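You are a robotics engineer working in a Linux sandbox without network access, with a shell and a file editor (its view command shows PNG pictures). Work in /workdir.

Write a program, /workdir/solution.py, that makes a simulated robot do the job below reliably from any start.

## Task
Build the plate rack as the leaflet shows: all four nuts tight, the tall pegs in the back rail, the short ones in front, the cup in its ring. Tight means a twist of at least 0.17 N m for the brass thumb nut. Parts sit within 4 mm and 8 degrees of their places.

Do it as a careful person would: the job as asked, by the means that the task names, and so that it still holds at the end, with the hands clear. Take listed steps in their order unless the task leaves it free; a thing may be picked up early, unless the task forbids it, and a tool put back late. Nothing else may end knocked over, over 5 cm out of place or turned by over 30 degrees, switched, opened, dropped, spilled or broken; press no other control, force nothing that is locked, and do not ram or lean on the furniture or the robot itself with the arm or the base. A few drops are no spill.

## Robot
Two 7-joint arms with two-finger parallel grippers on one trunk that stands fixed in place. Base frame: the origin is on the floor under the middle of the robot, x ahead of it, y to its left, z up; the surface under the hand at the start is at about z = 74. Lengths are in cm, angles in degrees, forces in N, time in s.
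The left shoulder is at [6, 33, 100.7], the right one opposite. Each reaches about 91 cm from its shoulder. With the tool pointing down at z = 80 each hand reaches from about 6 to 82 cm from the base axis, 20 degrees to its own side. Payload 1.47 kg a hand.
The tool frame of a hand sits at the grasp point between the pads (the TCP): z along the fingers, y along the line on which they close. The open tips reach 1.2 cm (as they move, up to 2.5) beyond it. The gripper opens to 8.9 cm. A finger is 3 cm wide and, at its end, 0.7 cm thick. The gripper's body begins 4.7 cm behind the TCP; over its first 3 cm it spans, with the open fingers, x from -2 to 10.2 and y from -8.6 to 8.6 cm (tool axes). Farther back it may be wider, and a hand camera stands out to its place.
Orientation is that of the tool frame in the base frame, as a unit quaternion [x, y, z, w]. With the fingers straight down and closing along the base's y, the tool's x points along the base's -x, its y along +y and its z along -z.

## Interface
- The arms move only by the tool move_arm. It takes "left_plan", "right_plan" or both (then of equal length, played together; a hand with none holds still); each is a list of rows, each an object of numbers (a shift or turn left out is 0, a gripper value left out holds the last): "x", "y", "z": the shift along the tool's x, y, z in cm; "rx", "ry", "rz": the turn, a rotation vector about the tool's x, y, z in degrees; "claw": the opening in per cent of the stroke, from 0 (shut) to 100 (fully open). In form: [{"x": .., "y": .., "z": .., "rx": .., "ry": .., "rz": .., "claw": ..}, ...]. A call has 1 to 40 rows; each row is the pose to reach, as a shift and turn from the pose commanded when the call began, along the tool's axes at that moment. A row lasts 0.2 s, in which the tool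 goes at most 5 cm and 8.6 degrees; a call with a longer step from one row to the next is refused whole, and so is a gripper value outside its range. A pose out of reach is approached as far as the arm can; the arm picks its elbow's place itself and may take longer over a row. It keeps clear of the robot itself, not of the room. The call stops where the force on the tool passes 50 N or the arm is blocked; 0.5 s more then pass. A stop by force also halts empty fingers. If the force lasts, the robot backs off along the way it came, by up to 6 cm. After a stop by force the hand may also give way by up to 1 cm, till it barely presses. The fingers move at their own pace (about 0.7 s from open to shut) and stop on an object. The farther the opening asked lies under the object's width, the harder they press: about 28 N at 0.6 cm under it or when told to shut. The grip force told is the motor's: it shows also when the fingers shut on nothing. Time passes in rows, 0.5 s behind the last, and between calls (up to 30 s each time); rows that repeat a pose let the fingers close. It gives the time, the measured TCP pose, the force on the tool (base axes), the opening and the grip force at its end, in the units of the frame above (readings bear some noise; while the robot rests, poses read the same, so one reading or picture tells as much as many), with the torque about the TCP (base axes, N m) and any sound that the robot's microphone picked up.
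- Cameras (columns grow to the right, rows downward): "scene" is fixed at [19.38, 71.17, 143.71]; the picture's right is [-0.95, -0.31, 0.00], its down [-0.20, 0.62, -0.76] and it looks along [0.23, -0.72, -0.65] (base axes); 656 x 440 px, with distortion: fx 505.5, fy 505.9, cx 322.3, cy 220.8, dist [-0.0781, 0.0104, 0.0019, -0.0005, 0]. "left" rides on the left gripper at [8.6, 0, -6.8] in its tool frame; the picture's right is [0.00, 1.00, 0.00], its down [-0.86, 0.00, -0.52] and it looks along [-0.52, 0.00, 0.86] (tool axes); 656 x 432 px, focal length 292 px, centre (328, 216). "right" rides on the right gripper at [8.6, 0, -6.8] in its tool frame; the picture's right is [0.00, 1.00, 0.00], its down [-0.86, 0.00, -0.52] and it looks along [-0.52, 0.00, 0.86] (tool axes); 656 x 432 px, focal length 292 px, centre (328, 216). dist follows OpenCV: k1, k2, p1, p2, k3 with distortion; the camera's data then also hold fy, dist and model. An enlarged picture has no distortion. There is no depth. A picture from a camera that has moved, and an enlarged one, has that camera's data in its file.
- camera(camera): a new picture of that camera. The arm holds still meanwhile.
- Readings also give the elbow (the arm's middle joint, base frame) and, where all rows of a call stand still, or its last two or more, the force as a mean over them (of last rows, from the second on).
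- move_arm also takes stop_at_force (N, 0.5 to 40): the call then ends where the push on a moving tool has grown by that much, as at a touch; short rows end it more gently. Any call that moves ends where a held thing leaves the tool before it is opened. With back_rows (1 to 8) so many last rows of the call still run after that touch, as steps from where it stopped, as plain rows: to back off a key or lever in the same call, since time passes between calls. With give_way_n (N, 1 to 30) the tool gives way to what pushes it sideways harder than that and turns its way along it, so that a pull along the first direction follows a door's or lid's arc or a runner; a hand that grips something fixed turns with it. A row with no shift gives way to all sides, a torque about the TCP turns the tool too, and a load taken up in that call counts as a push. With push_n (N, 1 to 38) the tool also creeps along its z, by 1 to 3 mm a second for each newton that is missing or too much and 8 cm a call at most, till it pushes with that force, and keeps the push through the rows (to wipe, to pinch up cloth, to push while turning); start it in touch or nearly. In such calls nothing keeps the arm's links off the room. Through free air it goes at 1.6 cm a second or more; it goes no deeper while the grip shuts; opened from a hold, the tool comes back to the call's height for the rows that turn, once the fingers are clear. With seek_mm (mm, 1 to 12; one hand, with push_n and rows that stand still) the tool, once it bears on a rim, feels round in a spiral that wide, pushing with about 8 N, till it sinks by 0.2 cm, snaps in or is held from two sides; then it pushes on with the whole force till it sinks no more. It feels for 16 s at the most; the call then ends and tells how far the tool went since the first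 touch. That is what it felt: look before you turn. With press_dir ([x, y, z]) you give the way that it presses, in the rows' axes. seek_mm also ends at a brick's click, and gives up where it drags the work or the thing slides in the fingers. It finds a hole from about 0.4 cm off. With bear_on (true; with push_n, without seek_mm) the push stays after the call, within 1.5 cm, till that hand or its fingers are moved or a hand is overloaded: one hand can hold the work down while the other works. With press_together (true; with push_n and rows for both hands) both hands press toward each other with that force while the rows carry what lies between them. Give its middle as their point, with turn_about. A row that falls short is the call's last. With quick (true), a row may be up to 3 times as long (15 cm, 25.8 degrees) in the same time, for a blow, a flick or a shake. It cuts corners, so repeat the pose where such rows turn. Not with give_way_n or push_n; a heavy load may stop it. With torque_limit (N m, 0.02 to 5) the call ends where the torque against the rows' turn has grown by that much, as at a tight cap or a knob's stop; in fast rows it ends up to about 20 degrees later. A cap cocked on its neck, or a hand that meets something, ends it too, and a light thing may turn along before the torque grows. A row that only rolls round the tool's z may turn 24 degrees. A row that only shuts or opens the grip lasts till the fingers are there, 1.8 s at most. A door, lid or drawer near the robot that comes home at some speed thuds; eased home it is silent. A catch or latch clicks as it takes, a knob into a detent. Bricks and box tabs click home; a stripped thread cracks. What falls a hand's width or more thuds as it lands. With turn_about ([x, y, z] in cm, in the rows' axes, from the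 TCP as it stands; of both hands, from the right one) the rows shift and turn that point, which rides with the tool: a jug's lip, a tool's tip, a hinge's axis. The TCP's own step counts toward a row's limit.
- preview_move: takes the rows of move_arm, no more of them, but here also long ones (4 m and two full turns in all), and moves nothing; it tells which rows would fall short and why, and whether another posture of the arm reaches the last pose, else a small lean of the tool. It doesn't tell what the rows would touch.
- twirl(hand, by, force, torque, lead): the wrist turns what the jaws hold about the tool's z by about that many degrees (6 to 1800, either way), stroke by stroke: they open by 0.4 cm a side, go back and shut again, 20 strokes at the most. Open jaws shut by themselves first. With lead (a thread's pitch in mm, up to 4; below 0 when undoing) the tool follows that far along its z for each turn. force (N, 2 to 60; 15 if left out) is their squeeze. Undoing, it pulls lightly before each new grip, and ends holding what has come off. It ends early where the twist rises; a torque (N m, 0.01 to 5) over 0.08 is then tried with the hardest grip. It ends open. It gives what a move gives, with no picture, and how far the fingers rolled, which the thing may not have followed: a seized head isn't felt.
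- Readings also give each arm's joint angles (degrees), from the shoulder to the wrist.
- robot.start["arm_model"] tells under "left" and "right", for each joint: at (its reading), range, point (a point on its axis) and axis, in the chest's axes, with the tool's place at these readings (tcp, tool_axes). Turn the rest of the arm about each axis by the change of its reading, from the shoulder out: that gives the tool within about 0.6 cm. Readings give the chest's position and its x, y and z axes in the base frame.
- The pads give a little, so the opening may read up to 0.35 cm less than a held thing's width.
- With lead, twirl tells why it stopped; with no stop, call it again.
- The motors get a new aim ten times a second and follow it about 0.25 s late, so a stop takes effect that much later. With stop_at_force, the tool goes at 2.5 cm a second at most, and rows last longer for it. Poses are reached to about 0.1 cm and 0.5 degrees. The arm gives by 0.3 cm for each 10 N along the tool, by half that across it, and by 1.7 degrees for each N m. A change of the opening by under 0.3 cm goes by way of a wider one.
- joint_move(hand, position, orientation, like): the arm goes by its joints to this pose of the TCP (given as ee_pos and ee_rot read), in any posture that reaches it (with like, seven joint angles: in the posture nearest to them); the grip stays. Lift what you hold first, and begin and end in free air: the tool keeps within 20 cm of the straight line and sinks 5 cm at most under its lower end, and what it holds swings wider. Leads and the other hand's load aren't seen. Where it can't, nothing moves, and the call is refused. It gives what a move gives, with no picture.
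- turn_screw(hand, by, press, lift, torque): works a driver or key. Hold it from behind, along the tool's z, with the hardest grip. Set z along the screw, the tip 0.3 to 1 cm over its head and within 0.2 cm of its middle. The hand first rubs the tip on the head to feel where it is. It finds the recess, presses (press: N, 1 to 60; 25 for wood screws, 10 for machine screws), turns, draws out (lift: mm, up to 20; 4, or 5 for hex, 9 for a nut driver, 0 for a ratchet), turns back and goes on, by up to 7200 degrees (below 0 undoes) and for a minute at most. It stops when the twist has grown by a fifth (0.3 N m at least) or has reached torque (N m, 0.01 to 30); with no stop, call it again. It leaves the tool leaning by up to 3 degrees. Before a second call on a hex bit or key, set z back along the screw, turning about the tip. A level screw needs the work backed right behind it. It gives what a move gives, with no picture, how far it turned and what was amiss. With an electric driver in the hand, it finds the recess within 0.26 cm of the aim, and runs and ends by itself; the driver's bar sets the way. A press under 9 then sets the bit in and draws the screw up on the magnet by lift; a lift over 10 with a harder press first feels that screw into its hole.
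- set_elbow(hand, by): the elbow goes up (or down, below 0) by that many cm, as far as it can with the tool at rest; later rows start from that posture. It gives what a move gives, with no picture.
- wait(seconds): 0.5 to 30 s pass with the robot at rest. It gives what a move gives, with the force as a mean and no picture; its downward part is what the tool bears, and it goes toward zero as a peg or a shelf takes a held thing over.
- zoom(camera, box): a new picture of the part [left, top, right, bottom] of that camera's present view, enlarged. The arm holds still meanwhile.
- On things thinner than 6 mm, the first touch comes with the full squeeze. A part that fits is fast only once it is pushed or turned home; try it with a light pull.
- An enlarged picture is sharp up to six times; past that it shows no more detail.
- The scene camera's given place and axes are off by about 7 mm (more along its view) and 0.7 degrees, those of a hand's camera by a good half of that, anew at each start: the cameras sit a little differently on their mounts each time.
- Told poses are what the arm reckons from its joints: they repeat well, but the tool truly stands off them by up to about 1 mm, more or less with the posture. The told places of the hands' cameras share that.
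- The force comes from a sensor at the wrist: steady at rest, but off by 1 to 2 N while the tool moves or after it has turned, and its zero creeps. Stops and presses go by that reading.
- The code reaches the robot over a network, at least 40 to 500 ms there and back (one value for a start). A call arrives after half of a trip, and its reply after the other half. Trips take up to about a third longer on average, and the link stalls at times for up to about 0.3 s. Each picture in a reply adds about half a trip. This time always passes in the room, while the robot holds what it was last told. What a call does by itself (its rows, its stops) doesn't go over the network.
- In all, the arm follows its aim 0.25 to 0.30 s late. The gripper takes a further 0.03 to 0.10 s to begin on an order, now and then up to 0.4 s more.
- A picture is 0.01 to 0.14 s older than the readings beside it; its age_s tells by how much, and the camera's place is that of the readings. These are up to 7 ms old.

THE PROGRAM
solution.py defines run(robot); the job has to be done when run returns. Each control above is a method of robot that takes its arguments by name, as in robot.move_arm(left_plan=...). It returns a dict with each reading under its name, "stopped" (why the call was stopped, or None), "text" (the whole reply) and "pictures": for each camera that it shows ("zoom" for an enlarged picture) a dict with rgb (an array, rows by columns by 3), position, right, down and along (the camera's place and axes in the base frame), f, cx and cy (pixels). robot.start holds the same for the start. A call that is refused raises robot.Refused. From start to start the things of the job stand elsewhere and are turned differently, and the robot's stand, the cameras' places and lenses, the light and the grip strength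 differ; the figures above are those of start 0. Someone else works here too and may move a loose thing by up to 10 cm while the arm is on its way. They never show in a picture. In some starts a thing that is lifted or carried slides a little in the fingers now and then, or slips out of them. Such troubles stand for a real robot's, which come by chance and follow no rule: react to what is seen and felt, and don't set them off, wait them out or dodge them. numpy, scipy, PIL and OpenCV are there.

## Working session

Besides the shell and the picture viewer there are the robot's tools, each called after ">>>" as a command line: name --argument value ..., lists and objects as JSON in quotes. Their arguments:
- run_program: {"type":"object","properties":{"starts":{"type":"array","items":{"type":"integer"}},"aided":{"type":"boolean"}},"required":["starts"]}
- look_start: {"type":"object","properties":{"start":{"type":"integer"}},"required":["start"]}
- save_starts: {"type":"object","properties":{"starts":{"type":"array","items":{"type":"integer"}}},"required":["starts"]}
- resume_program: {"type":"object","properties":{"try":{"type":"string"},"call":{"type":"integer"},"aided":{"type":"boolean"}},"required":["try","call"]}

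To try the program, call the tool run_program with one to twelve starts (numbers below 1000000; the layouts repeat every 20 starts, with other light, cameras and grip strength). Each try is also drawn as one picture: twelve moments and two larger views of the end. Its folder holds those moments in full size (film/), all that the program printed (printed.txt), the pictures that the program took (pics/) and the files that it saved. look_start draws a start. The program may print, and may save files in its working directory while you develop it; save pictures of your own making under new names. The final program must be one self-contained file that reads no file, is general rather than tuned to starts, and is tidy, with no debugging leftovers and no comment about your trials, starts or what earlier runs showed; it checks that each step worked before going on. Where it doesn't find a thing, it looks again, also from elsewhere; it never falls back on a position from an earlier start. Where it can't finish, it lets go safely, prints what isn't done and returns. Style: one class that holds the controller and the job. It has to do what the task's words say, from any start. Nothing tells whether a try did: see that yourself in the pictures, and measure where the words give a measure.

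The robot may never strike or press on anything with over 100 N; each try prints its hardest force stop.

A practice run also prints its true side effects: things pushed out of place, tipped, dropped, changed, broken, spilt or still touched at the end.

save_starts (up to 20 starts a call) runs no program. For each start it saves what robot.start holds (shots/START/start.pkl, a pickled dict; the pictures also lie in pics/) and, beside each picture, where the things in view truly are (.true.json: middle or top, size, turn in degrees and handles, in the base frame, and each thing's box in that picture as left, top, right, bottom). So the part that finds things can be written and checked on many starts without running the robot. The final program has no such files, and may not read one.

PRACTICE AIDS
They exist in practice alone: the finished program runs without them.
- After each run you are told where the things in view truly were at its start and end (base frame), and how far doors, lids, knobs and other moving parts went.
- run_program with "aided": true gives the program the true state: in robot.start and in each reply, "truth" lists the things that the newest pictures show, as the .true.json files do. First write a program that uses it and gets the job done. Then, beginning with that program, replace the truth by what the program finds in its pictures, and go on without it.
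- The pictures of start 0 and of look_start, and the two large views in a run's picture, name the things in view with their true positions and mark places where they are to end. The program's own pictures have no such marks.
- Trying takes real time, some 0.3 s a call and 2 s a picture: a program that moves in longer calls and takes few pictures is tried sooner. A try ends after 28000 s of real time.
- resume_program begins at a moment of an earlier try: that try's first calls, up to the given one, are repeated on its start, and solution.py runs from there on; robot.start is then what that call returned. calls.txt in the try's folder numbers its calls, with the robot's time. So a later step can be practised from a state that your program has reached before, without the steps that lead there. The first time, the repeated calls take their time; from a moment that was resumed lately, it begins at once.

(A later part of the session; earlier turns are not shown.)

View /workdir/pics/sheet0.png

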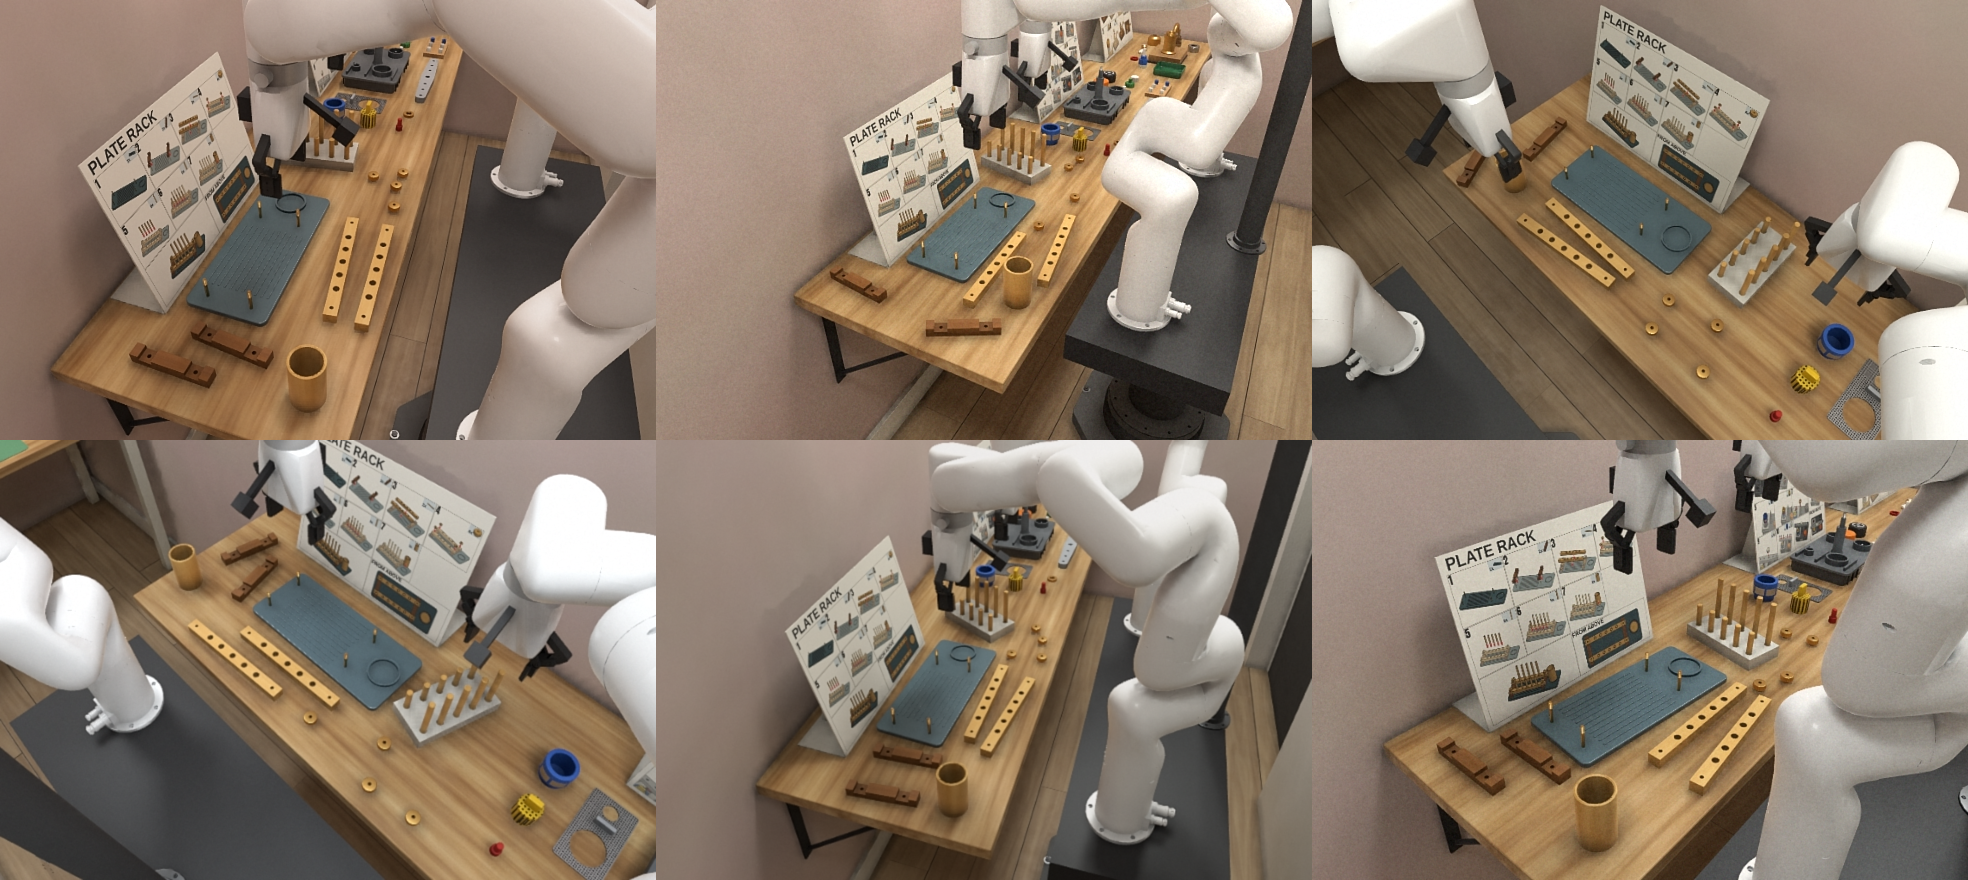

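View /workdir/pics/sheet1.png

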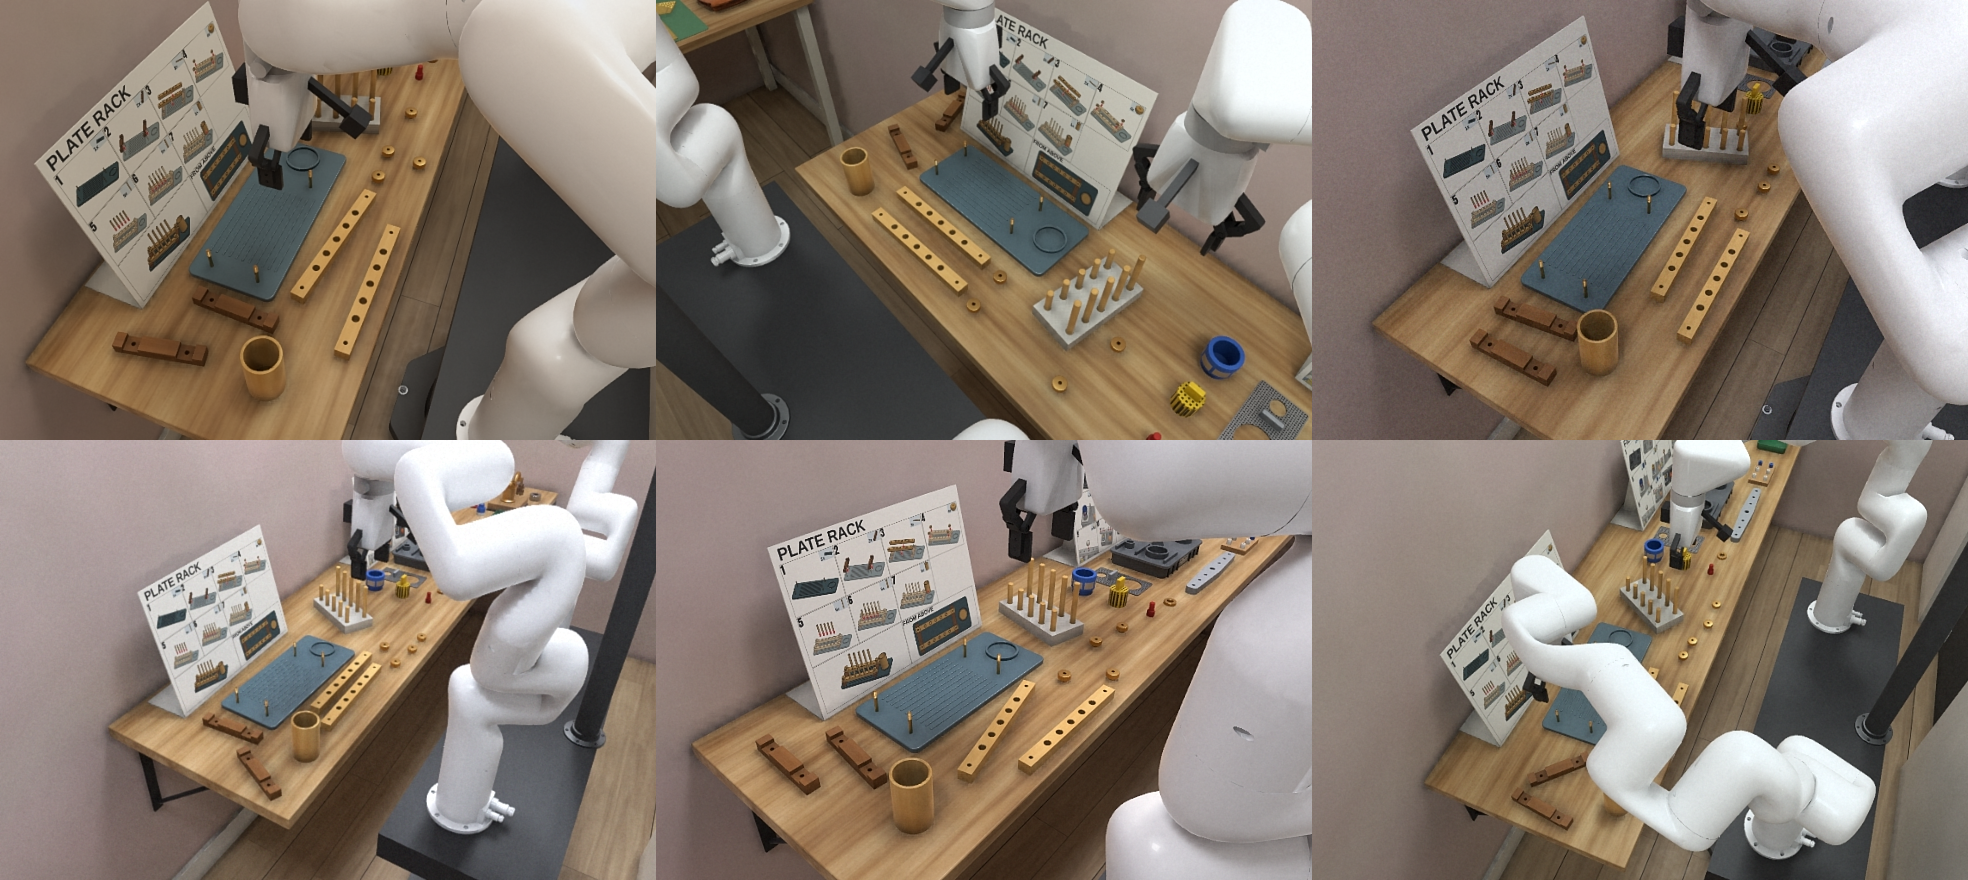

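View /workdir/pics/sheet2.png

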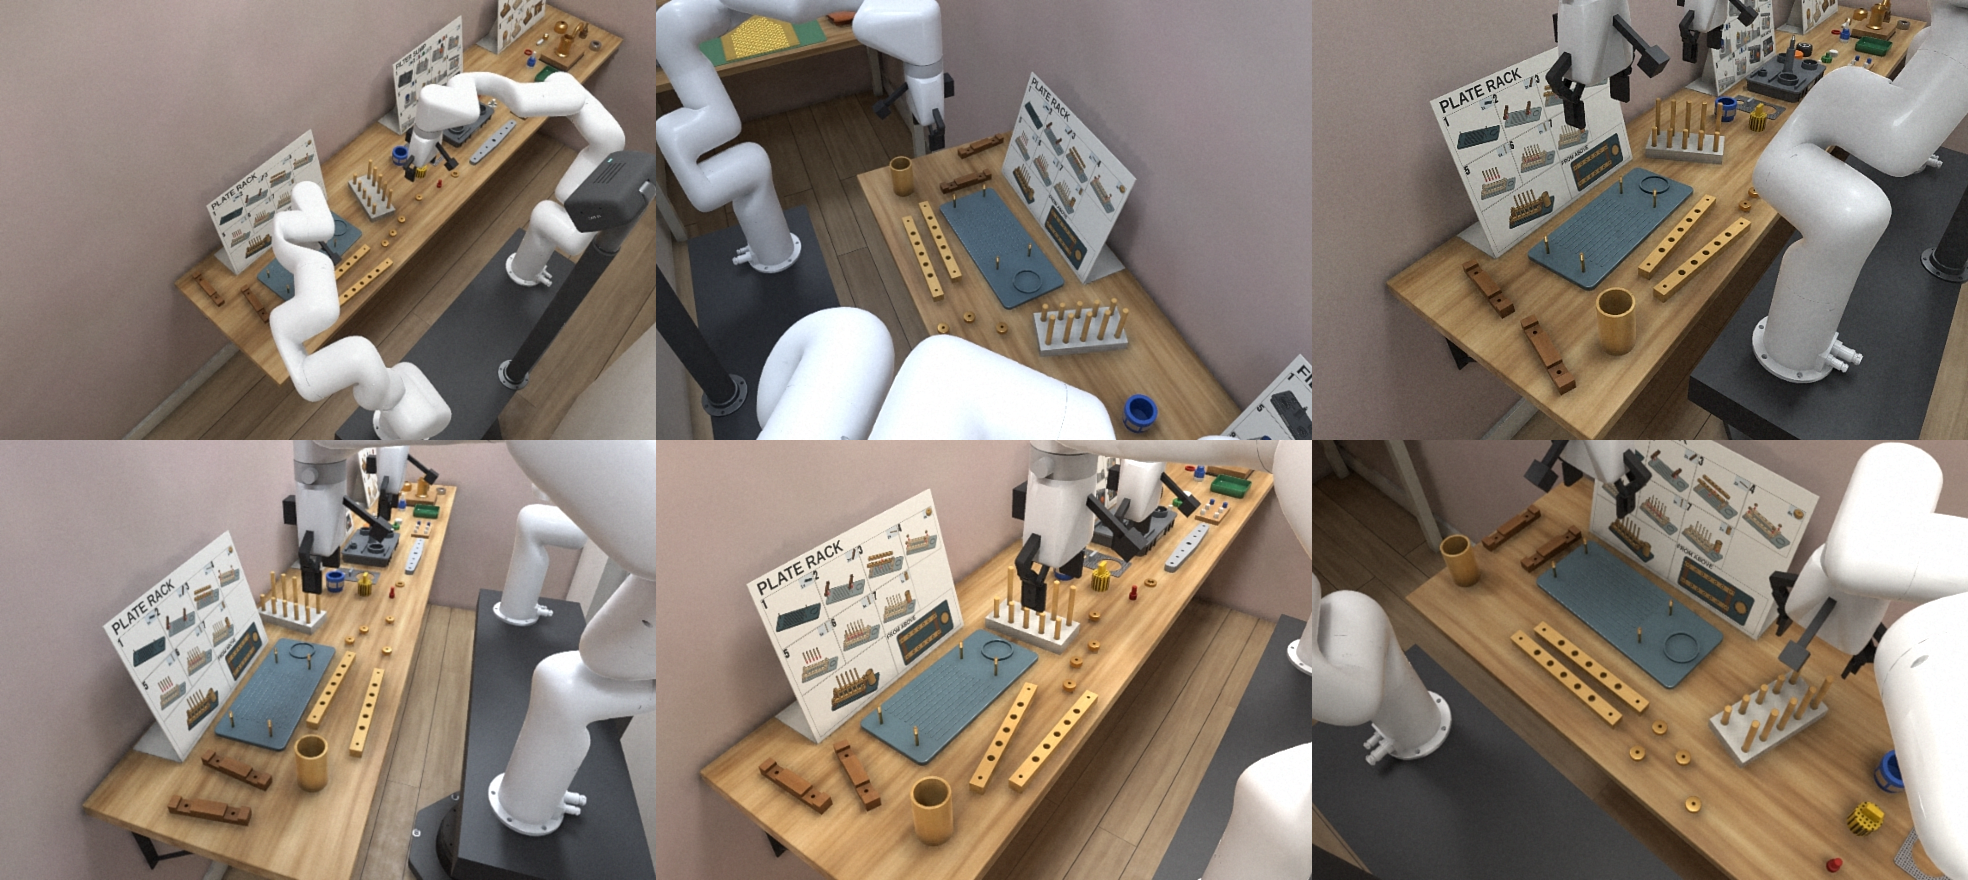

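```bash
cd /workdir && cat > solution.py <<'EOF'
import numpy as np, pickle
from scipy.spatial.transform import Rotation as Rot

DOWN = Rot.from_quat([0,1,0,0])
def run(robot):
    st = robot.start
    print([k for k in st])
    print(st.get('truth'))
    print([m for m in dir(robot) if not m.startswith('_')])
    for box in ([270,0,470,215],[280,20,370,100],[340,50,450,150],[275,65,370,155],[320,100,430,210]):
        r = robot.zoom(camera='scene', box=box)
        print(r['text'], {k:(v if k!='rgb' else v.shape) for k,v in r['pictures']['zoom'].items()})
    r = robot.move_arm(left_plan=[{'x':-2*i,'z':1*i} for i in range(1,8)])
    print(r['text']); print(list(r), list(r['pictures']))
    r = robot.camera(camera='left')
    print(r['text']); print(list(r), list(r['pictures']))
    for box in ([0,0,328,216],[328,0,656,216],[164,108,492,324],[164,216,492,432]):
        r = robot.zoom(camera='left', box=box)
        print(r['text'], {k:(v if k!='rgb' else v.shape) for k,v in r['pictures']['zoom'].items()})
    r = robot.preview_move(left_plan=[{'x':-30,'y':-40,'z':20}])
    print(r)
    r = robot.wait(seconds=0.5)
    print(r)
EOF
```

```text
(no output)
```

>>> run_program --starts '[2]' --aided true

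```text
start 2: the program ran to its end; ended at 9 s after 13 calls; force stops 0; side effects: none; picture: runs/002_start2/film.png
truly, at the start (base frame, cm): blue drip board middle [60.6, 23.2, 76.8], turned -86.0 degrees; notched bearer middle [59.8, 51.2, 75.0], turned -79.0 degrees; peg rail middle [42.7, 24.4, 75.0], turned -83.0 degrees; notched bearer middle [43.5, 57.5, 75.0], turned -63.0 degrees; peg rail middle [48.3, 23.1, 75.0], turned -90.0 degrees; short peg middle [75.2, -2.7, 77.9], turned -90.0 degrees; short peg middle [71.6, -2.7, 77.9], turned -90.0 degrees; short peg middle [68.0, -2.7, 77.9], turned -90.0 degrees; short peg middle [64.4, -2.7, 77.9], turned -90.0 degrees; short peg middle [60.8, -2.7, 77.9], turned -90.0 degrees; tall peg middle [75.2, -8.3, 80.1], turned -90.0 degrees; tall peg middle [71.6, -8.3, 80.1], turned -90.0 degrees; tall peg middle [68.0, -8.3, 80.1], turned -90.0 degrees; tall peg middle [64.4, -8.3, 80.1], turned -90.0 degrees; tall peg middle [60.8, -8.3, 80.1], turned -90.0 degrees; cutlery cup middle [46.5, 46.3, 78.5], turned -103.0 degrees
truly, at the end (base frame, cm): blue drip board middle [60.6, 23.2, 76.8], turned -86.0 degrees; notched bearer middle [59.8, 51.2, 75.0], turned -79.0 degrees; peg rail middle [42.7, 24.4, 75.0], turned -83.0 degrees; notched bearer middle [43.5, 57.5, 75.0], turned -63.0 degrees; peg rail middle [48.3, 23.1, 75.0], turned -90.0 degrees; short peg middle [75.2, -2.7, 77.9], turned -90.0 degrees; short peg middle [71.6, -2.7, 77.9], turned -90.0 degrees; short peg middle [68.0, -2.7, 77.9], turned -90.0 degrees; short peg middle [64.4, -2.7, 77.9], turned -90.0 degrees; short peg middle [60.8, -2.7, 77.9], turned -90.0 degrees; tall peg middle [75.2, -8.3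, 80.1], turned -90.0 degrees; tall peg middle [71.6, -8.3, 80.1], turned -90.0 degrees; tall peg middle [68.0, -8.3, 80.1], turned -90.0 degrees; tall peg middle [64.4, -8.3, 80.1], turned -90.0 degrees; tall peg middle [60.8, -8.3, 80.1], turned -90.0 degrees; cutlery cup middle [46.5, 46.3, 78.5], turned -103.0 degrees
.3, -0.1], 'right_mean force': [-0.21, 0.1, -0.08], 'right_moment': [-0.04, -0.04, 0.0], 'right_opening': 8.89, 'right_finger_force': 0.0, 'right_joint angles': [-23.7, 30.4, 48.3, 84.5, -23.0, 75.4, -153.5], 'right_elbow': [23.91, -36.59, 124.2], 'chest position': [0.02, 0.01, 100.7], 'chest axes': [[1.0, 0.0, 0.0], [0.0, 1.0, 0.0], [0.0, 0.0, 1.0]], 'truth': [{'name': 'blue drip board', 'centre': [60.6, 23.2, 76.8], 'size': [35.6, 15.6, 5.5], 'yaw': -86.0, 'tilt': 0, 'foot_top_z': [74.0, 79.5]}, {'name': 'notched bearer', 'centre': [59.8, 51.2, 75.0], 'size': [2.4, 14.0, 2.0], 'yaw': -79.0, 'tilt': 0, 'foot_top_z': [74.0, 76.0]}, {'name': 'peg rail', 'centre': [42.7, 24.4, 75.0], 'size': [25.6, 2.4, 2.0], 'yaw': -83.0, 'tilt': 0, 'foot_top_z': [74.0, 76.0]}, {'name': 'notched bearer', 'centre': [43.5, 57.5, 75.0], 'size': [2.4, 14.0, 2.0], 'yaw': -63.0, 'tilt': 0, 'foot_top_z': [74.0, 76.0]}, {'name': 'peg rail', 'centre': [48.3, 23.1, 75.0], 'size': [25.6, 2.4, 2.0], 'yaw': -90.0, 'tilt': 0, 'foot_top_z': [74.0, 76.0]}, {'name': 'short peg', 'centre': [75.2, -2.7, 77.9], 'size': [1.2, 1.2, 7.0], 'yaw': -90.0, 'tilt': 0, 'foot_top_z': [74.4, 81.4]}, {'name': 'short peg', 'centre': [71.6, -2.7, 77.9], 'size': [1.2, 1.2, 7.0], 'yaw': -90.0, 'tilt': 0, 'foot_top_z': [74.4, 81.4]}, {'name': 'short peg', 'centre': [68.0, -2.7, 77.9], 'size': [1.2, 1.2, 7.0], 'yaw': -90.0, 'tilt': 0, 'foot_top_z': [74.4, 81.4]}, {'name': 'short peg', 'centre': [64.4, -2.7,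 77.9], 'size': [1.2, 1.2, 7.0], 'yaw': -90.0, 'tilt': 0, 'foot_top_z': [74.4, 81.4]}, {'name': 'short peg', 'centre': [60.8, -2.7, 77.9], 'size': [1.2, 1.2, 7.0], 'yaw': -90.0, 'tilt': 0, 'foot_top_z': [74.4, 81.4]}, {'name': 'tall peg', 'centre': [75.2, -8.3, 80.1], 'size': [1.2, 1.2, 11.5], 'yaw': -90.0, 'tilt': 0, 'foot_top_z': [74.4, 85.9]}, {'name': 'tall peg', 'centre': [71.6, -8.3, 80.1], 'size': [1.2, 1.2, 11.5], 'yaw': -90.0, 'tilt': 0, 'foot_top_z': [74.4, 85.9]}, {'name': 'tall peg', 'centre': [68.0, -8.3, 80.1], 'size': [1.2, 1.2, 11.5], 'yaw': -90.0, 'tilt': 0, 'foot_top_z': [74.4, 85.9]}, {'name': 'tall peg', 'centre': [64.4, -8.3, 80.1], 'size': [1.2, 1.2, 11.5], 'yaw': -90.0, 'tilt': 0, 'foot_top_z': [74.4, 85.9]}, {'name': 'tall peg', 'centre': [60.8, -8.3, 80.1], 'size': [1.2, 1.2, 11.5], 'yaw': -90.0, 'tilt': 0, 'foot_top_z': [74.4, 85.9]}, {'name': 'cutlery cup', 'centre': [46.5, 46.3, 78.5], 'size': [5.6, 5.6, 9.0], 'yaw': -103.0, 'tilt': 0, 'foot_top_z': [74.0, 83.0]}], 'pictures': {}}
```

```bash
cd /workdir && ls -R runs | head -80; cut -c1-900 runs/002_start2/printed.txt | head -120; cat runs/002_start2/calls.txt
```

```text
runs:
002_start2

runs/002_start2:
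calls.txt
film
film.png
pics
printed.txt
solution.py

runs/002_start2/film:
00_0s.png
01_0s.png
02_0s.png
03_5s.png
04_5s.png
05_5s.png
06_5s.png
07_5s.png
08_5s.png
09_9s.png
10_9s.png
11_9s.png

runs/002_start2/pics:
000_left.json
000_left.png
000_right.json
000_right.png
000_scene.json
000_scene.png
001_zoom.json
001_zoom.png
002_zoom.json
002_zoom.png
003_zoom.json
003_zoom.png
004_zoom.json
004_zoom.png
005_zoom.json
005_zoom.png
007_left.json
007_left.png
008_zoom.json
008_zoom.png
010_zoom.json
010_zoom.png
011_zoom.json
011_zoom.png
012_zoom.json
012_zoom.png
['stopped', 'text', 'time', 'left_ee_pos', 'left_ee_rot', 'left_ft_force', 'left_moment', 'left_opening', 'left_finger_force', 'left_joint angles', 'left_elbow', 'right_ee_pos', 'right_ee_rot', 'right_ft_force', 'right_moment', 'right_opening', 'right_finger_force', 'right_joint angles', 'right_elbow', 'chest position', 'chest axes', 'truth', 'pictures', 'arm_model']
[{'name': 'blue drip board', 'centre': [60.6, 23.2, 76.8], 'size': [35.6, 15.6, 5.5], 'yaw': -86.0, 'tilt': 0, 'foot_top_z': [74.0, 79.5]}, {'name': 'notched bearer', 'centre': [59.8, 51.2, 75.0], 'size': [2.4, 14.0, 2.0], 'yaw': -79.0, 'tilt': 0, 'foot_top_z': [74.0, 76.0]}, {'name': 'peg rail', 'centre': [42.7, 24.4, 75.0], 'size': [25.6, 2.4, 2.0], 'yaw': -83.0, 'tilt': 0, 'foot_top_z': [74.0, 76.0]}, {'name': 'notched bearer', 'centre': [43.5, 57.5, 75.0], 'size': [2.4, 14.0, 2.0], 'yaw': -63.0, 'tilt': 0, 'foot_top_z': [74.0, 76.0]}, {'name': 'peg rail', 'centre': [48.3, 23.1, 75.0], 'size': [25.6, 2.4, 2.0], 'yaw': -90.0, 'tilt': 0, 'foot_top_z': [74.0, 76.0]}, {'name': 'short peg', 'centre': [75.2, -2.7, 77.9], 'size': [1.2, 1.2, 7.0], 'yaw': -90.0, 'tilt': 0, 'foot_top_z': [74.4, 81.4]}, {'name': 'short peg', 'centre': [71.6, -2.7, 77.9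], 'size': [1.2, 1.2, 7.0], 'yaw': -90.0, 't
['Refused', 'start']
2.01 times; it has an f, cx and cy of its own {'position': array([ 17.39, -20.47, 165.6 ]), 'right': array([ 0.7129, -0.7013,  0.    ]), 'down': array([-0.5915, -0.6014, -0.5371]), 'along': array([ 0.3766,  0.3829, -0.8435]), 'f': 993.2, 'cx': 229.0, 'cy': 455.4, 'age_s': 0.048, 'rgb': (444, 656, 3)}
5.38 times; it has an f, cx and cy of its own {'position': array([ 17.39, -20.47, 165.6 ]), 'right': array([ 0.7129, -0.7013,  0.    ]), 'down': array([-0.5915, -0.6014, -0.5371]), 'along': array([ 0.3766,  0.3829, -0.8435]), 'f': 2657.3, 'cx': 312.9, 'cy': 1097.1, 'age_s': 0.035, 'rgb': (444, 656, 3)}
4.32 times; it has an f, cx and cy of its own {'position': array([ 17.39, -20.47, 165.6 ]), 'right': array([ 0.7129, -0.7013,  0.    ]), 'down': array([-0.5915, -0.6014, -0.5371]), 'along': array([ 0.3766,  0.3829, -0.8435]), 'f': 2133.9, 'cx': 9.0, 'cy': 750.3, 'age_s': 0.023, 'rgb': (444, 656, 3)}
4.85 times; it has an f, cx and cy of its own {'position': array([ 17.39, -20.47, 165.6 ]), 'right': array([ 0.7129, -0.7013,  0.    ]), 'down': array([-0.5915, -0.6014, -0.5371]), 'along': array([ 0.3766,  0.3829, -0.8435]), 'f': 2396.4, 'cx': 326.6, 'cy': 763.5, 'age_s': 0.044, 'rgb': (444, 656, 3)}
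3.99 times; it has an f, cx and cy of its own {'position': array([ 17.39, -20.47, 165.6 ]), 'right': array([ 0.7129, -0.7013,  0.    ]), 'down': array([-0.5915, -0.6014, -0.5371]), 'along': array([ 0.3766,  0.3829, -0.8435]), 'f': 1971.6, 'cx': 115.3, 'cy': 486.8, 'age_s': 0.031, 'rgb': (444, 656, 3)}
time: 4.6
left_ee_pos: [50.6, 28.47, 101.36]
left_ee_rot: [-0.001, 1.0, 0.0, -0.001]
left_ft_force: [0.2, -0.1, 0.0]
left_moment: [0.01, 0.02, 0.0]
left_opening: 8.89
left_finger_force: 0.1
left_joint angles: [33.3, -6.2, -26.3, 115.3, -2.9, 70.3, -171.7]
left_elbow: [8.59, 34.09, 130.29]
right_ee_pos: [63.33, -20.28, 97.79]
right_ee_rot: [0.0, 1.0, 0.0, 0.0]
right_ft_force: [-0.1, -0.1, -0.2]
right_moment: [0.01, -0.02, 0.0]
right_opening: 8.89
right_finger_force: 0.1
right_joint angles: [-23.7, 30.4, 48.3, 84.5, -23.0, 75.4, -153.5]
right_elbow: [23.91, -36.59, 124.2]
left joints allow a turn about the tool's z of: [0.0, -350.0]
chest position: [0.02, 0.01, 100.7]
chest axes: [[1.0, 0.0, 0.0], [0.0, 1.0, 0.0], [0.0, 0.0, 1.0]]
['stopped', 'text', 'time', 'left_ee_pos', 'left_ee_rot', 'left_ft_force', 'left_moment', 'left_opening', 'left_finger_force', 'left_joint angles', 'left_elbow', 'right_ee_pos', 'right_ee_rot', 'right_ft_force', 'right_moment', 'right_opening', 'right_finger_force', 'right_joint angles', 'right_elbow', "left joints allow a turn about the tool's z of", 'chest position', 'chest axes', 'truth', 'pictures'] []
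taken
['stopped', 'text', 'taken', 'truth', 'pictures'] ['left']
2.00 times; it has an f, cx and cy of its own {'position': array([ 41.94,  28.43, 108.11]), 'right': array([-1.4e-03,  1.0e+00,  6.0e-04]), 'down': array([0.856 , 0.0009, 0.517 ]), 'along': array([ 0.517 ,  0.0012, -0.856 ]), 'f': 584.0, 'cx': 656.0, 'cy': 432.0, 'age_s': 0.044, 'rgb': (432, 656, 3)}
2.00 times; it has an f, cx and cy of its own {'position': array([ 41.94,  28.43, 108.11]), 'right': array([-1.5e-03,  1.0e+00,  6.0e-04]), 'down': array([0.856 , 0.0009, 0.5169]), 'along': array([ 0.5169,  0.0012, -0.856 ]), 'f': 584.0, 'cx': 0.0, 'cy': 432.0, 'age_s': 0.031, 'rgb': (432, 656, 3)}
2.00 times; it has an f, cx and cy of its own {'position': array([ 41.94,  28.43, 108.11]), 'right': array([-1.5e-03,  1.0e+00,  6.0e-04]), 'down': array([0.856 , 0.001 , 0.5169]), 'along': array([ 0.5169,  0.0012, -0.856 ]), 'f': 584.0, 'cx': 328.0, 'cy': 216.0, 'age_s': 0.029, 'rgb': (432, 656, 3)}
2.00 times; it has an f, cx and cy of its own {'position': array([ 41.94,  28.43, 108.11]), 'right': array([-1.5e-03,  1.0e+00,  6.0e-04]), 'down': array([0.8561, 0.0009, 0.5169]), 'along': array([ 0.5169,  0.0012, -0.8561]), 'f': 584.0, 'cx': 328.0, 'cy': 0.0, 'age_s': 0.05, 'rgb': (432, 656, 3)}
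{'stopped': None, 'text': 'left hand would fall short: row 1 (row 1: the arm is stretched; short by 18.4 cm and 0.0 degrees; no clear posture reaches the last pose from here)', 'left hand would fall short': 'row 1 (row 1: the arm is stretched; short by 18.4 cm and 0.0 degrees; no clear posture reaches the last pose from here)', 'truth': [{'name': 'blue drip board', 'centre': [60.6, 23.2, 76.8], 'size': [35.6, 15.6, 5.5], 'yaw': -86.0, 'tilt': 0, 'foot_top_z': [74.0, 79.5]}, {'name': 'notched bearer', 'centre': [59.8, 51.2, 75.0], 'size': [2.4, 14.0, 2.0], 'yaw': -79.0, 'tilt': 0, 'foot_top_z': [74.0, 76.0]}, {'name': 'peg rail', 'centre': [42.7, 24.4, 75.0], 'size': [25.6, 2.4, 2.0], 'yaw': -83.0, 'tilt': 0, 'foot_top_z': [74.0, 76.0]}, {'name': 'notched bearer', 'centre': [43.5, 57.5, 75.0], 'size': [2.4, 14.0, 2.0], 'yaw': -63.0, 'tilt': 0, 'foot_top_z': [74.0, 76.0]}, {'name': 'peg ra
{'stopped': None, 'text': 'time: 8.7\nleft_ee_pos: [50.55, 28.43, 101.34]\nleft_ee_rot: [0.0, 1.0, 0.0, 0.0]\nleft_ft_force: [-0.2, -0.1, -0.3]\nleft_mean force: [-0.2, -0.12, -0.3]\nleft_moment: [0.01, -0.03, 0.0]\nleft_opening: 8.89\nleft_finger_force: 0.0\nleft_joint angles: [33.3, -6.4, -26.2, 115.5, -3.0, 70.2, -171.7]\nleft_elbow: [8.51, 34.1, 130.29]\nright_ee_pos: [63.33, -20.28, 97.79]\nright_ee_rot: [0.0, 1.0, 0.0, 0.0]\nright_ft_force: [-0.2, 0.3, -0.1]\nright_mean force: [-0.21, 0.1, -0.08]\nright_moment: [-0.04, -0.04, 0.0]\nright_opening: 8.89\nright_finger_force: 0.0\nright_joint angles: [-23.7, 30.4, 48.3, 84.5, -23.0, 75.4, -153.5]\nright_elbow: [23.91, -36.59, 124.2]\nchest position: [0.02, 0.01, 100.7]\nchest axes: [[1.0, 0.0, 0.0], [0.0, 1.0, 0.0], [0.0, 0.0, 1.0]]', 'time': 8.7, 'left_ee_pos': [50.55, 28.43, 101.34], 'left_ee_rot': [0.0, 1.0, 0.0, 0.0], 'left_ft_forc
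1 0.2 s zoom
2 0.7 s zoom
3 1.2 s zoom
4 1.7 s zoom
5 2.2 s zoom
6 4.6 s move_arm
7 4.9 s camera
8 5.4 s zoom
9 5.9 s zoom
10 6.4 s zoom
11 6.9 s zoom
12 7.4 s preview_move
13 8.7 s wait
```

View /workdir/runs/002_start2/film.png

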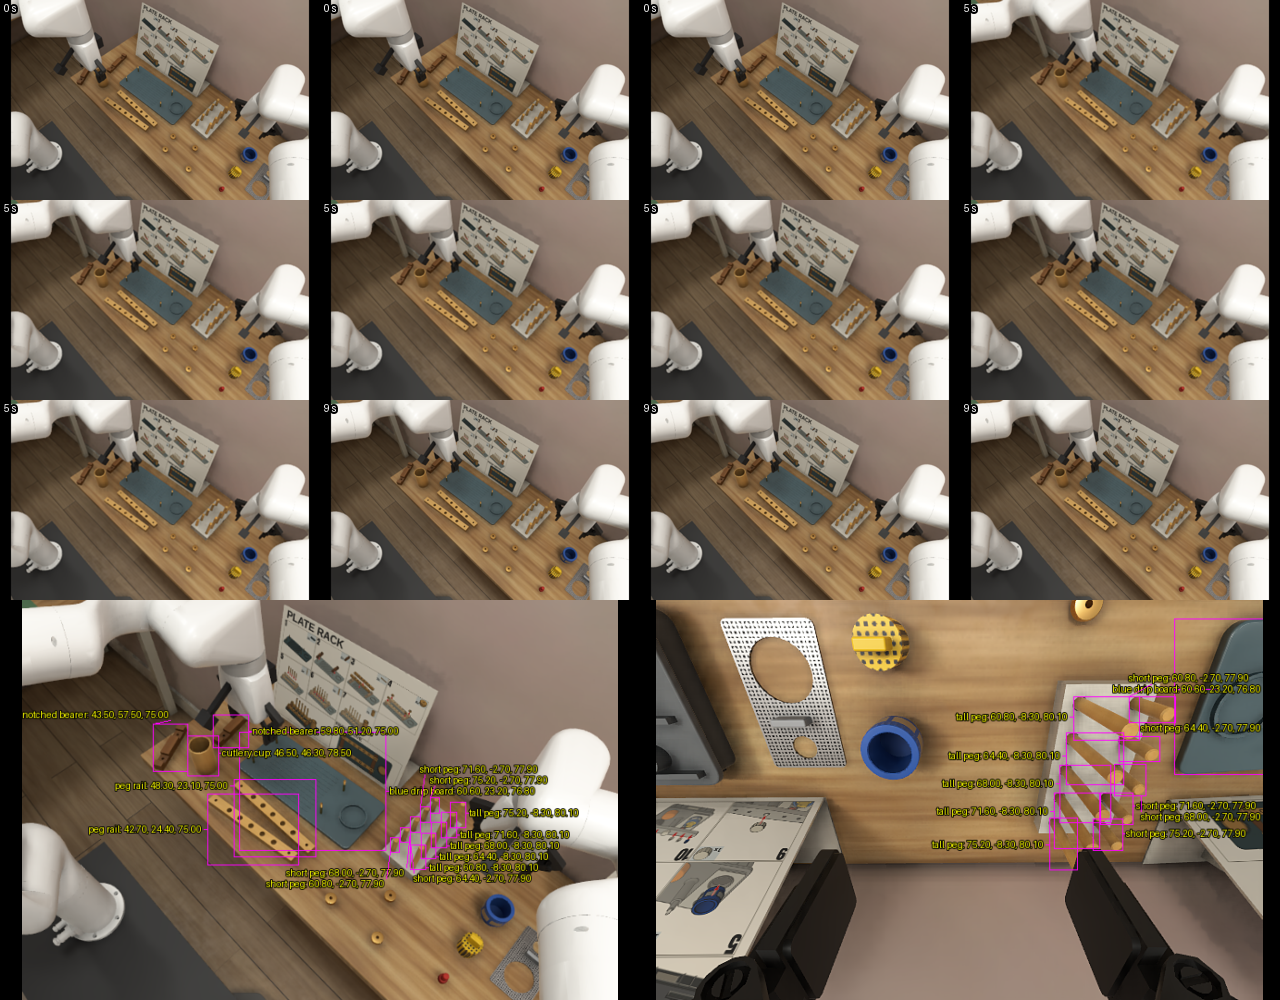

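```bash
cd /workdir && cat > mont.py <<'EOF'
import sys
from PIL import Image
def mont(files,out,cols=2,scale=1.0):
    ims=[Image.open(f).convert('RGB') for f in files]
    w=max(i.width for i in ims);h=max(i.height for i in ims)
    rows=(len(ims)+cols-1)//cols
    W=Image.new('RGB',(w*cols,h*rows))
    from PIL import ImageDraw
    d=ImageDraw.Draw(W)
    for k,i in enumerate(ims):
        W.paste(i,((k%cols)*w,(k//cols)*h)); d.text(((k%cols)*w+3,(k//cols)*h+3),files[k].split('/')[-1],fill=(255,0,0))
    if scale!=1: W=W.resize((int(W.width*scale),int(W.height*scale)),Image.LANCZOS)
    W.save(out)
if __name__=='__main__':
    mont(sys.argv[3:],'/workdir/pics/m.png',int(sys.argv[1]),float(sys.argv[2]))
EOF
P=runs/002_start2/pics; python3 mont.py 2 1 $P/001_zoom.png $P/002_zoom.png $P/003_zoom.png $P/005_zoom.png; cp pics/m.png pics/m1.png;  python3 mont.py 2 1 $P/007_left.png $P/008_zoom.png $P/011_zoom.png $P/012_zoom.png
```

```text
(no output)
```

View /workdir/pics/m1.png

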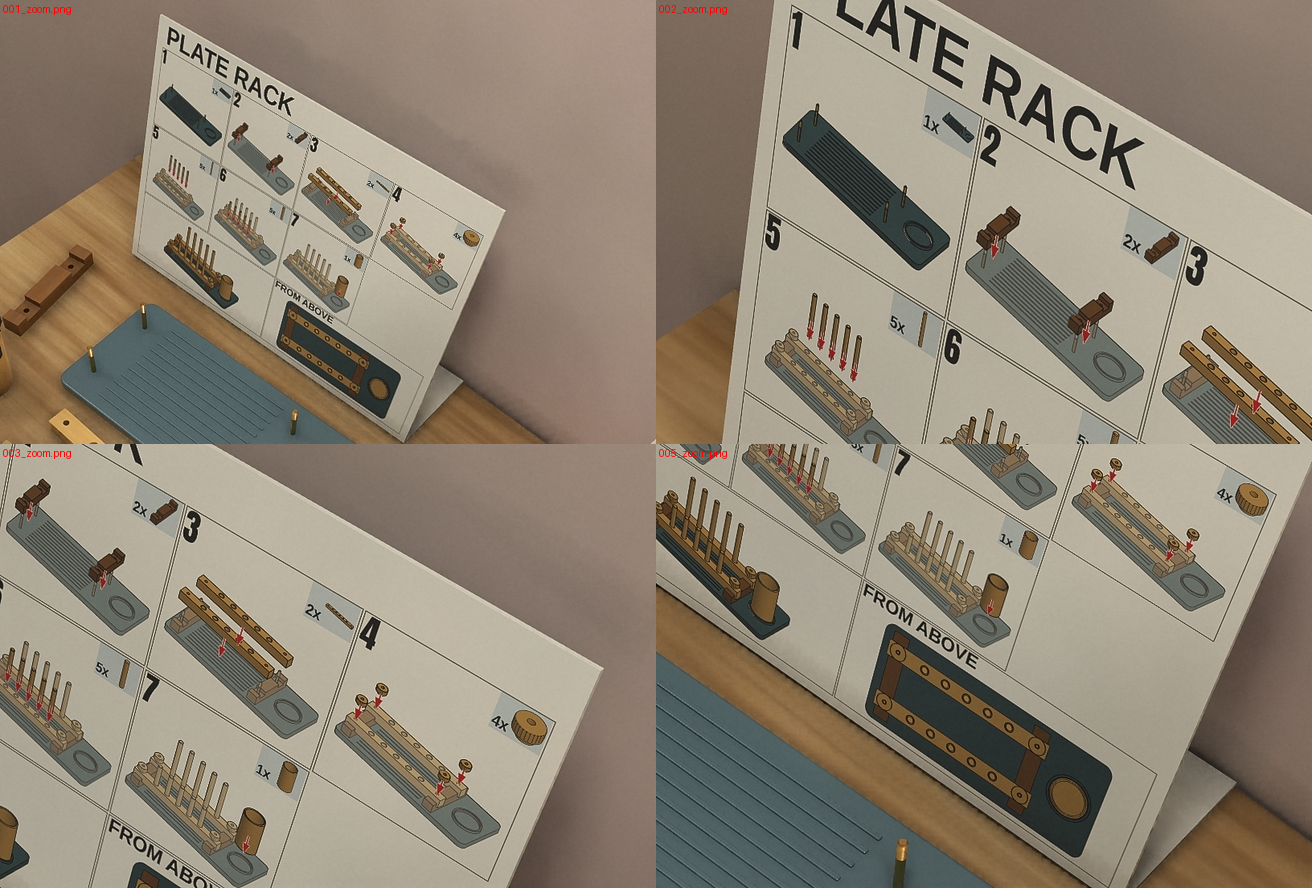

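View /workdir/pics/m.png

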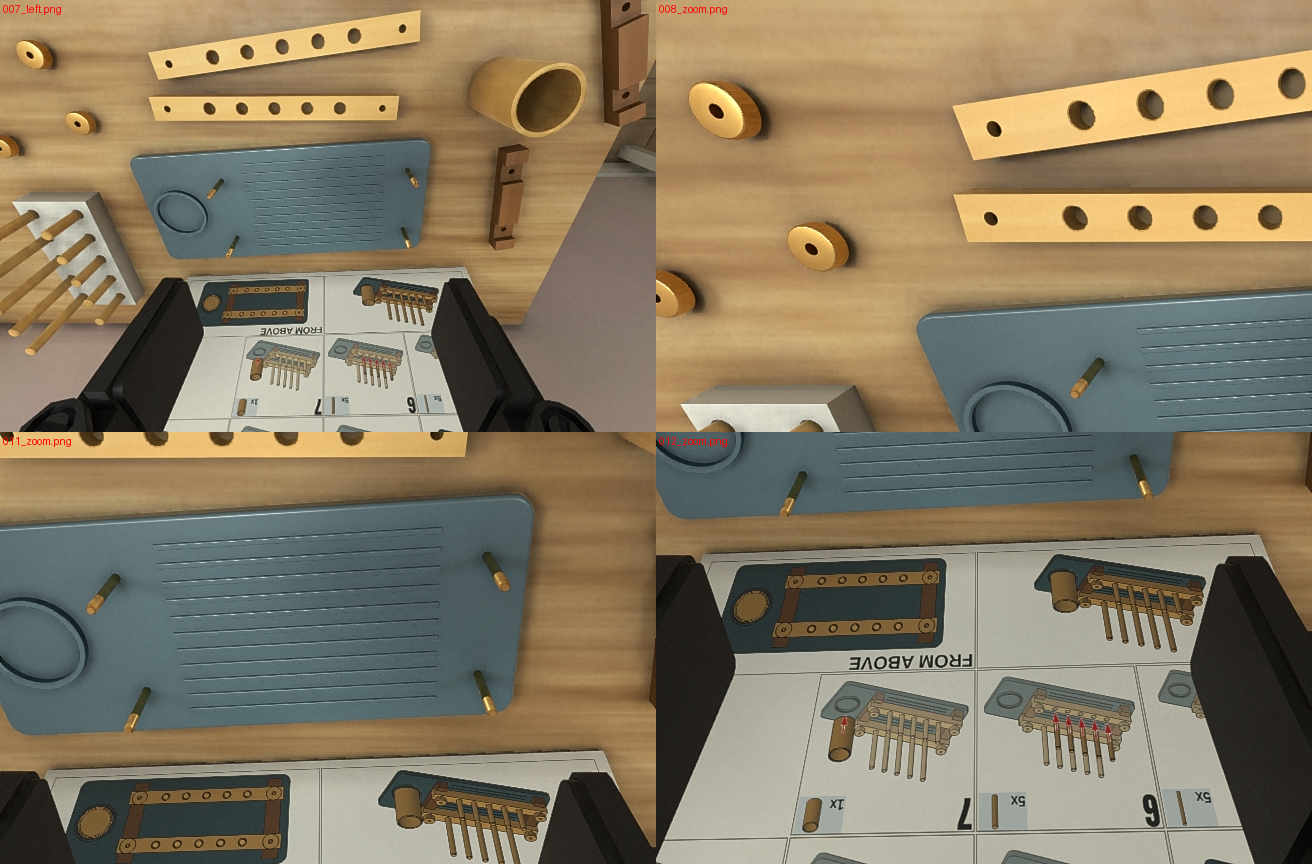

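```bash
cd /workdir && cat > util.py <<'EOF'
import json, pickle, numpy as np, cv2
from PIL import Image
def load(path):
    d=json.load(open(path.replace('.png','.json')))
    for k in ('position','right','down','along'): d[k]=np.array(d[k],float)
    d['rgb']=np.array(Image.open(path).convert('RGB'))
    return d
def ray(p,u,v):
    x=(u-p['cx'])/p['f'];y=(v-p['cy'])/p.get('fy',p['f'])
    if 'dist' in p:
        K=np.array([[p['f'],0,p['cx']],[0,p['fy'],p['cy']],[0,0,1]])
        x,y=cv2.undistortPoints(np.array([[[u,v]]],float),K,np.array(p['dist'],float))[0,0]
    return p['along']+x*p['right']+y*p['down']
def onz(p,u,v,z):
    r=ray(p,u,v);return p['position']+r*(z-p['position'][2])/r[2]
def onplane(p,u,v,o,n):
    r=ray(p,u,v);return p['position']+r*((o-p['position'])@n)/(r@n)
EOF
python3 -c "
from util import *
p=load('runs/002_start2/pics/001_zoom.png')
a=onz(p,133,254,74);b=onz(p,405,441,74);n=(b-a)/np.linalg.norm(b-a)
print(a,b,onplane(p,162,15,a,n),onplane(p,504,210,b,n), onz(p,463,380,74))
p=load('runs/002_start2/pics/007_left.png')
print(onz(p,187,276,74),onz(p,467,267,74), onz(p,520,323,74), onz(p,655,75,74))
for u,v in [(34,55),(80,121),(3,148)]: print(onz(p,u,v,75.2))
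for u,v in [(167,108.5),(209,108.5),(242,108.5),(275,108.5),(307,108.5),(340,108.5),(382,108.5)]: print(onz(p,u,v,76))
for u,v in [(209,195),(229,255),(415,185),(409,246)]: print(onz(p,u,v,79.5))
"
python3 mont.py 4 0.75 shots/{1,3,5,7,9,10,11,12,13,15,18,19}/pics/000_left.png
```

```text
[70.71452391 50.93544839 74.        ] [73.45458373  8.83295651 74.        ] [ 78.34603232  51.43211233 103.14243778] [ 80.99696158   9.32381978 102.81839314] [84.65461039  9.57871897 74.        ]
[73.50672101  6.55241339 74.        ] [71.63002367 49.71612507 74.        ] [84.43799553 62.18689321 74.        ] [45.10981702 63.03317969 74.        ]
[43.30989061 -0.56110797 75.2       ]
[49.66884961  1.19619432 75.2       ]
[52.72448733 -9.01020683 75.2       ]
[48.18532621 11.55446133 76.        ]
[48.1787783  15.96581318 76.        ]
[48.17363277 19.43238573 76.        ]
[48.16848656 22.89940751 76.        ]
[48.16349566 26.26179712 76.        ]
[48.15834815 29.72970401 76.        ]
[48.15179579 34.14405379 76.        ]
[56.57034124 15.43029175 79.5       ]
[64.92967388 16.17100987 79.5       ]
[55.33694755 37.836564   79.5       ]
[63.50914676 38.3754706  79.5       ]
```

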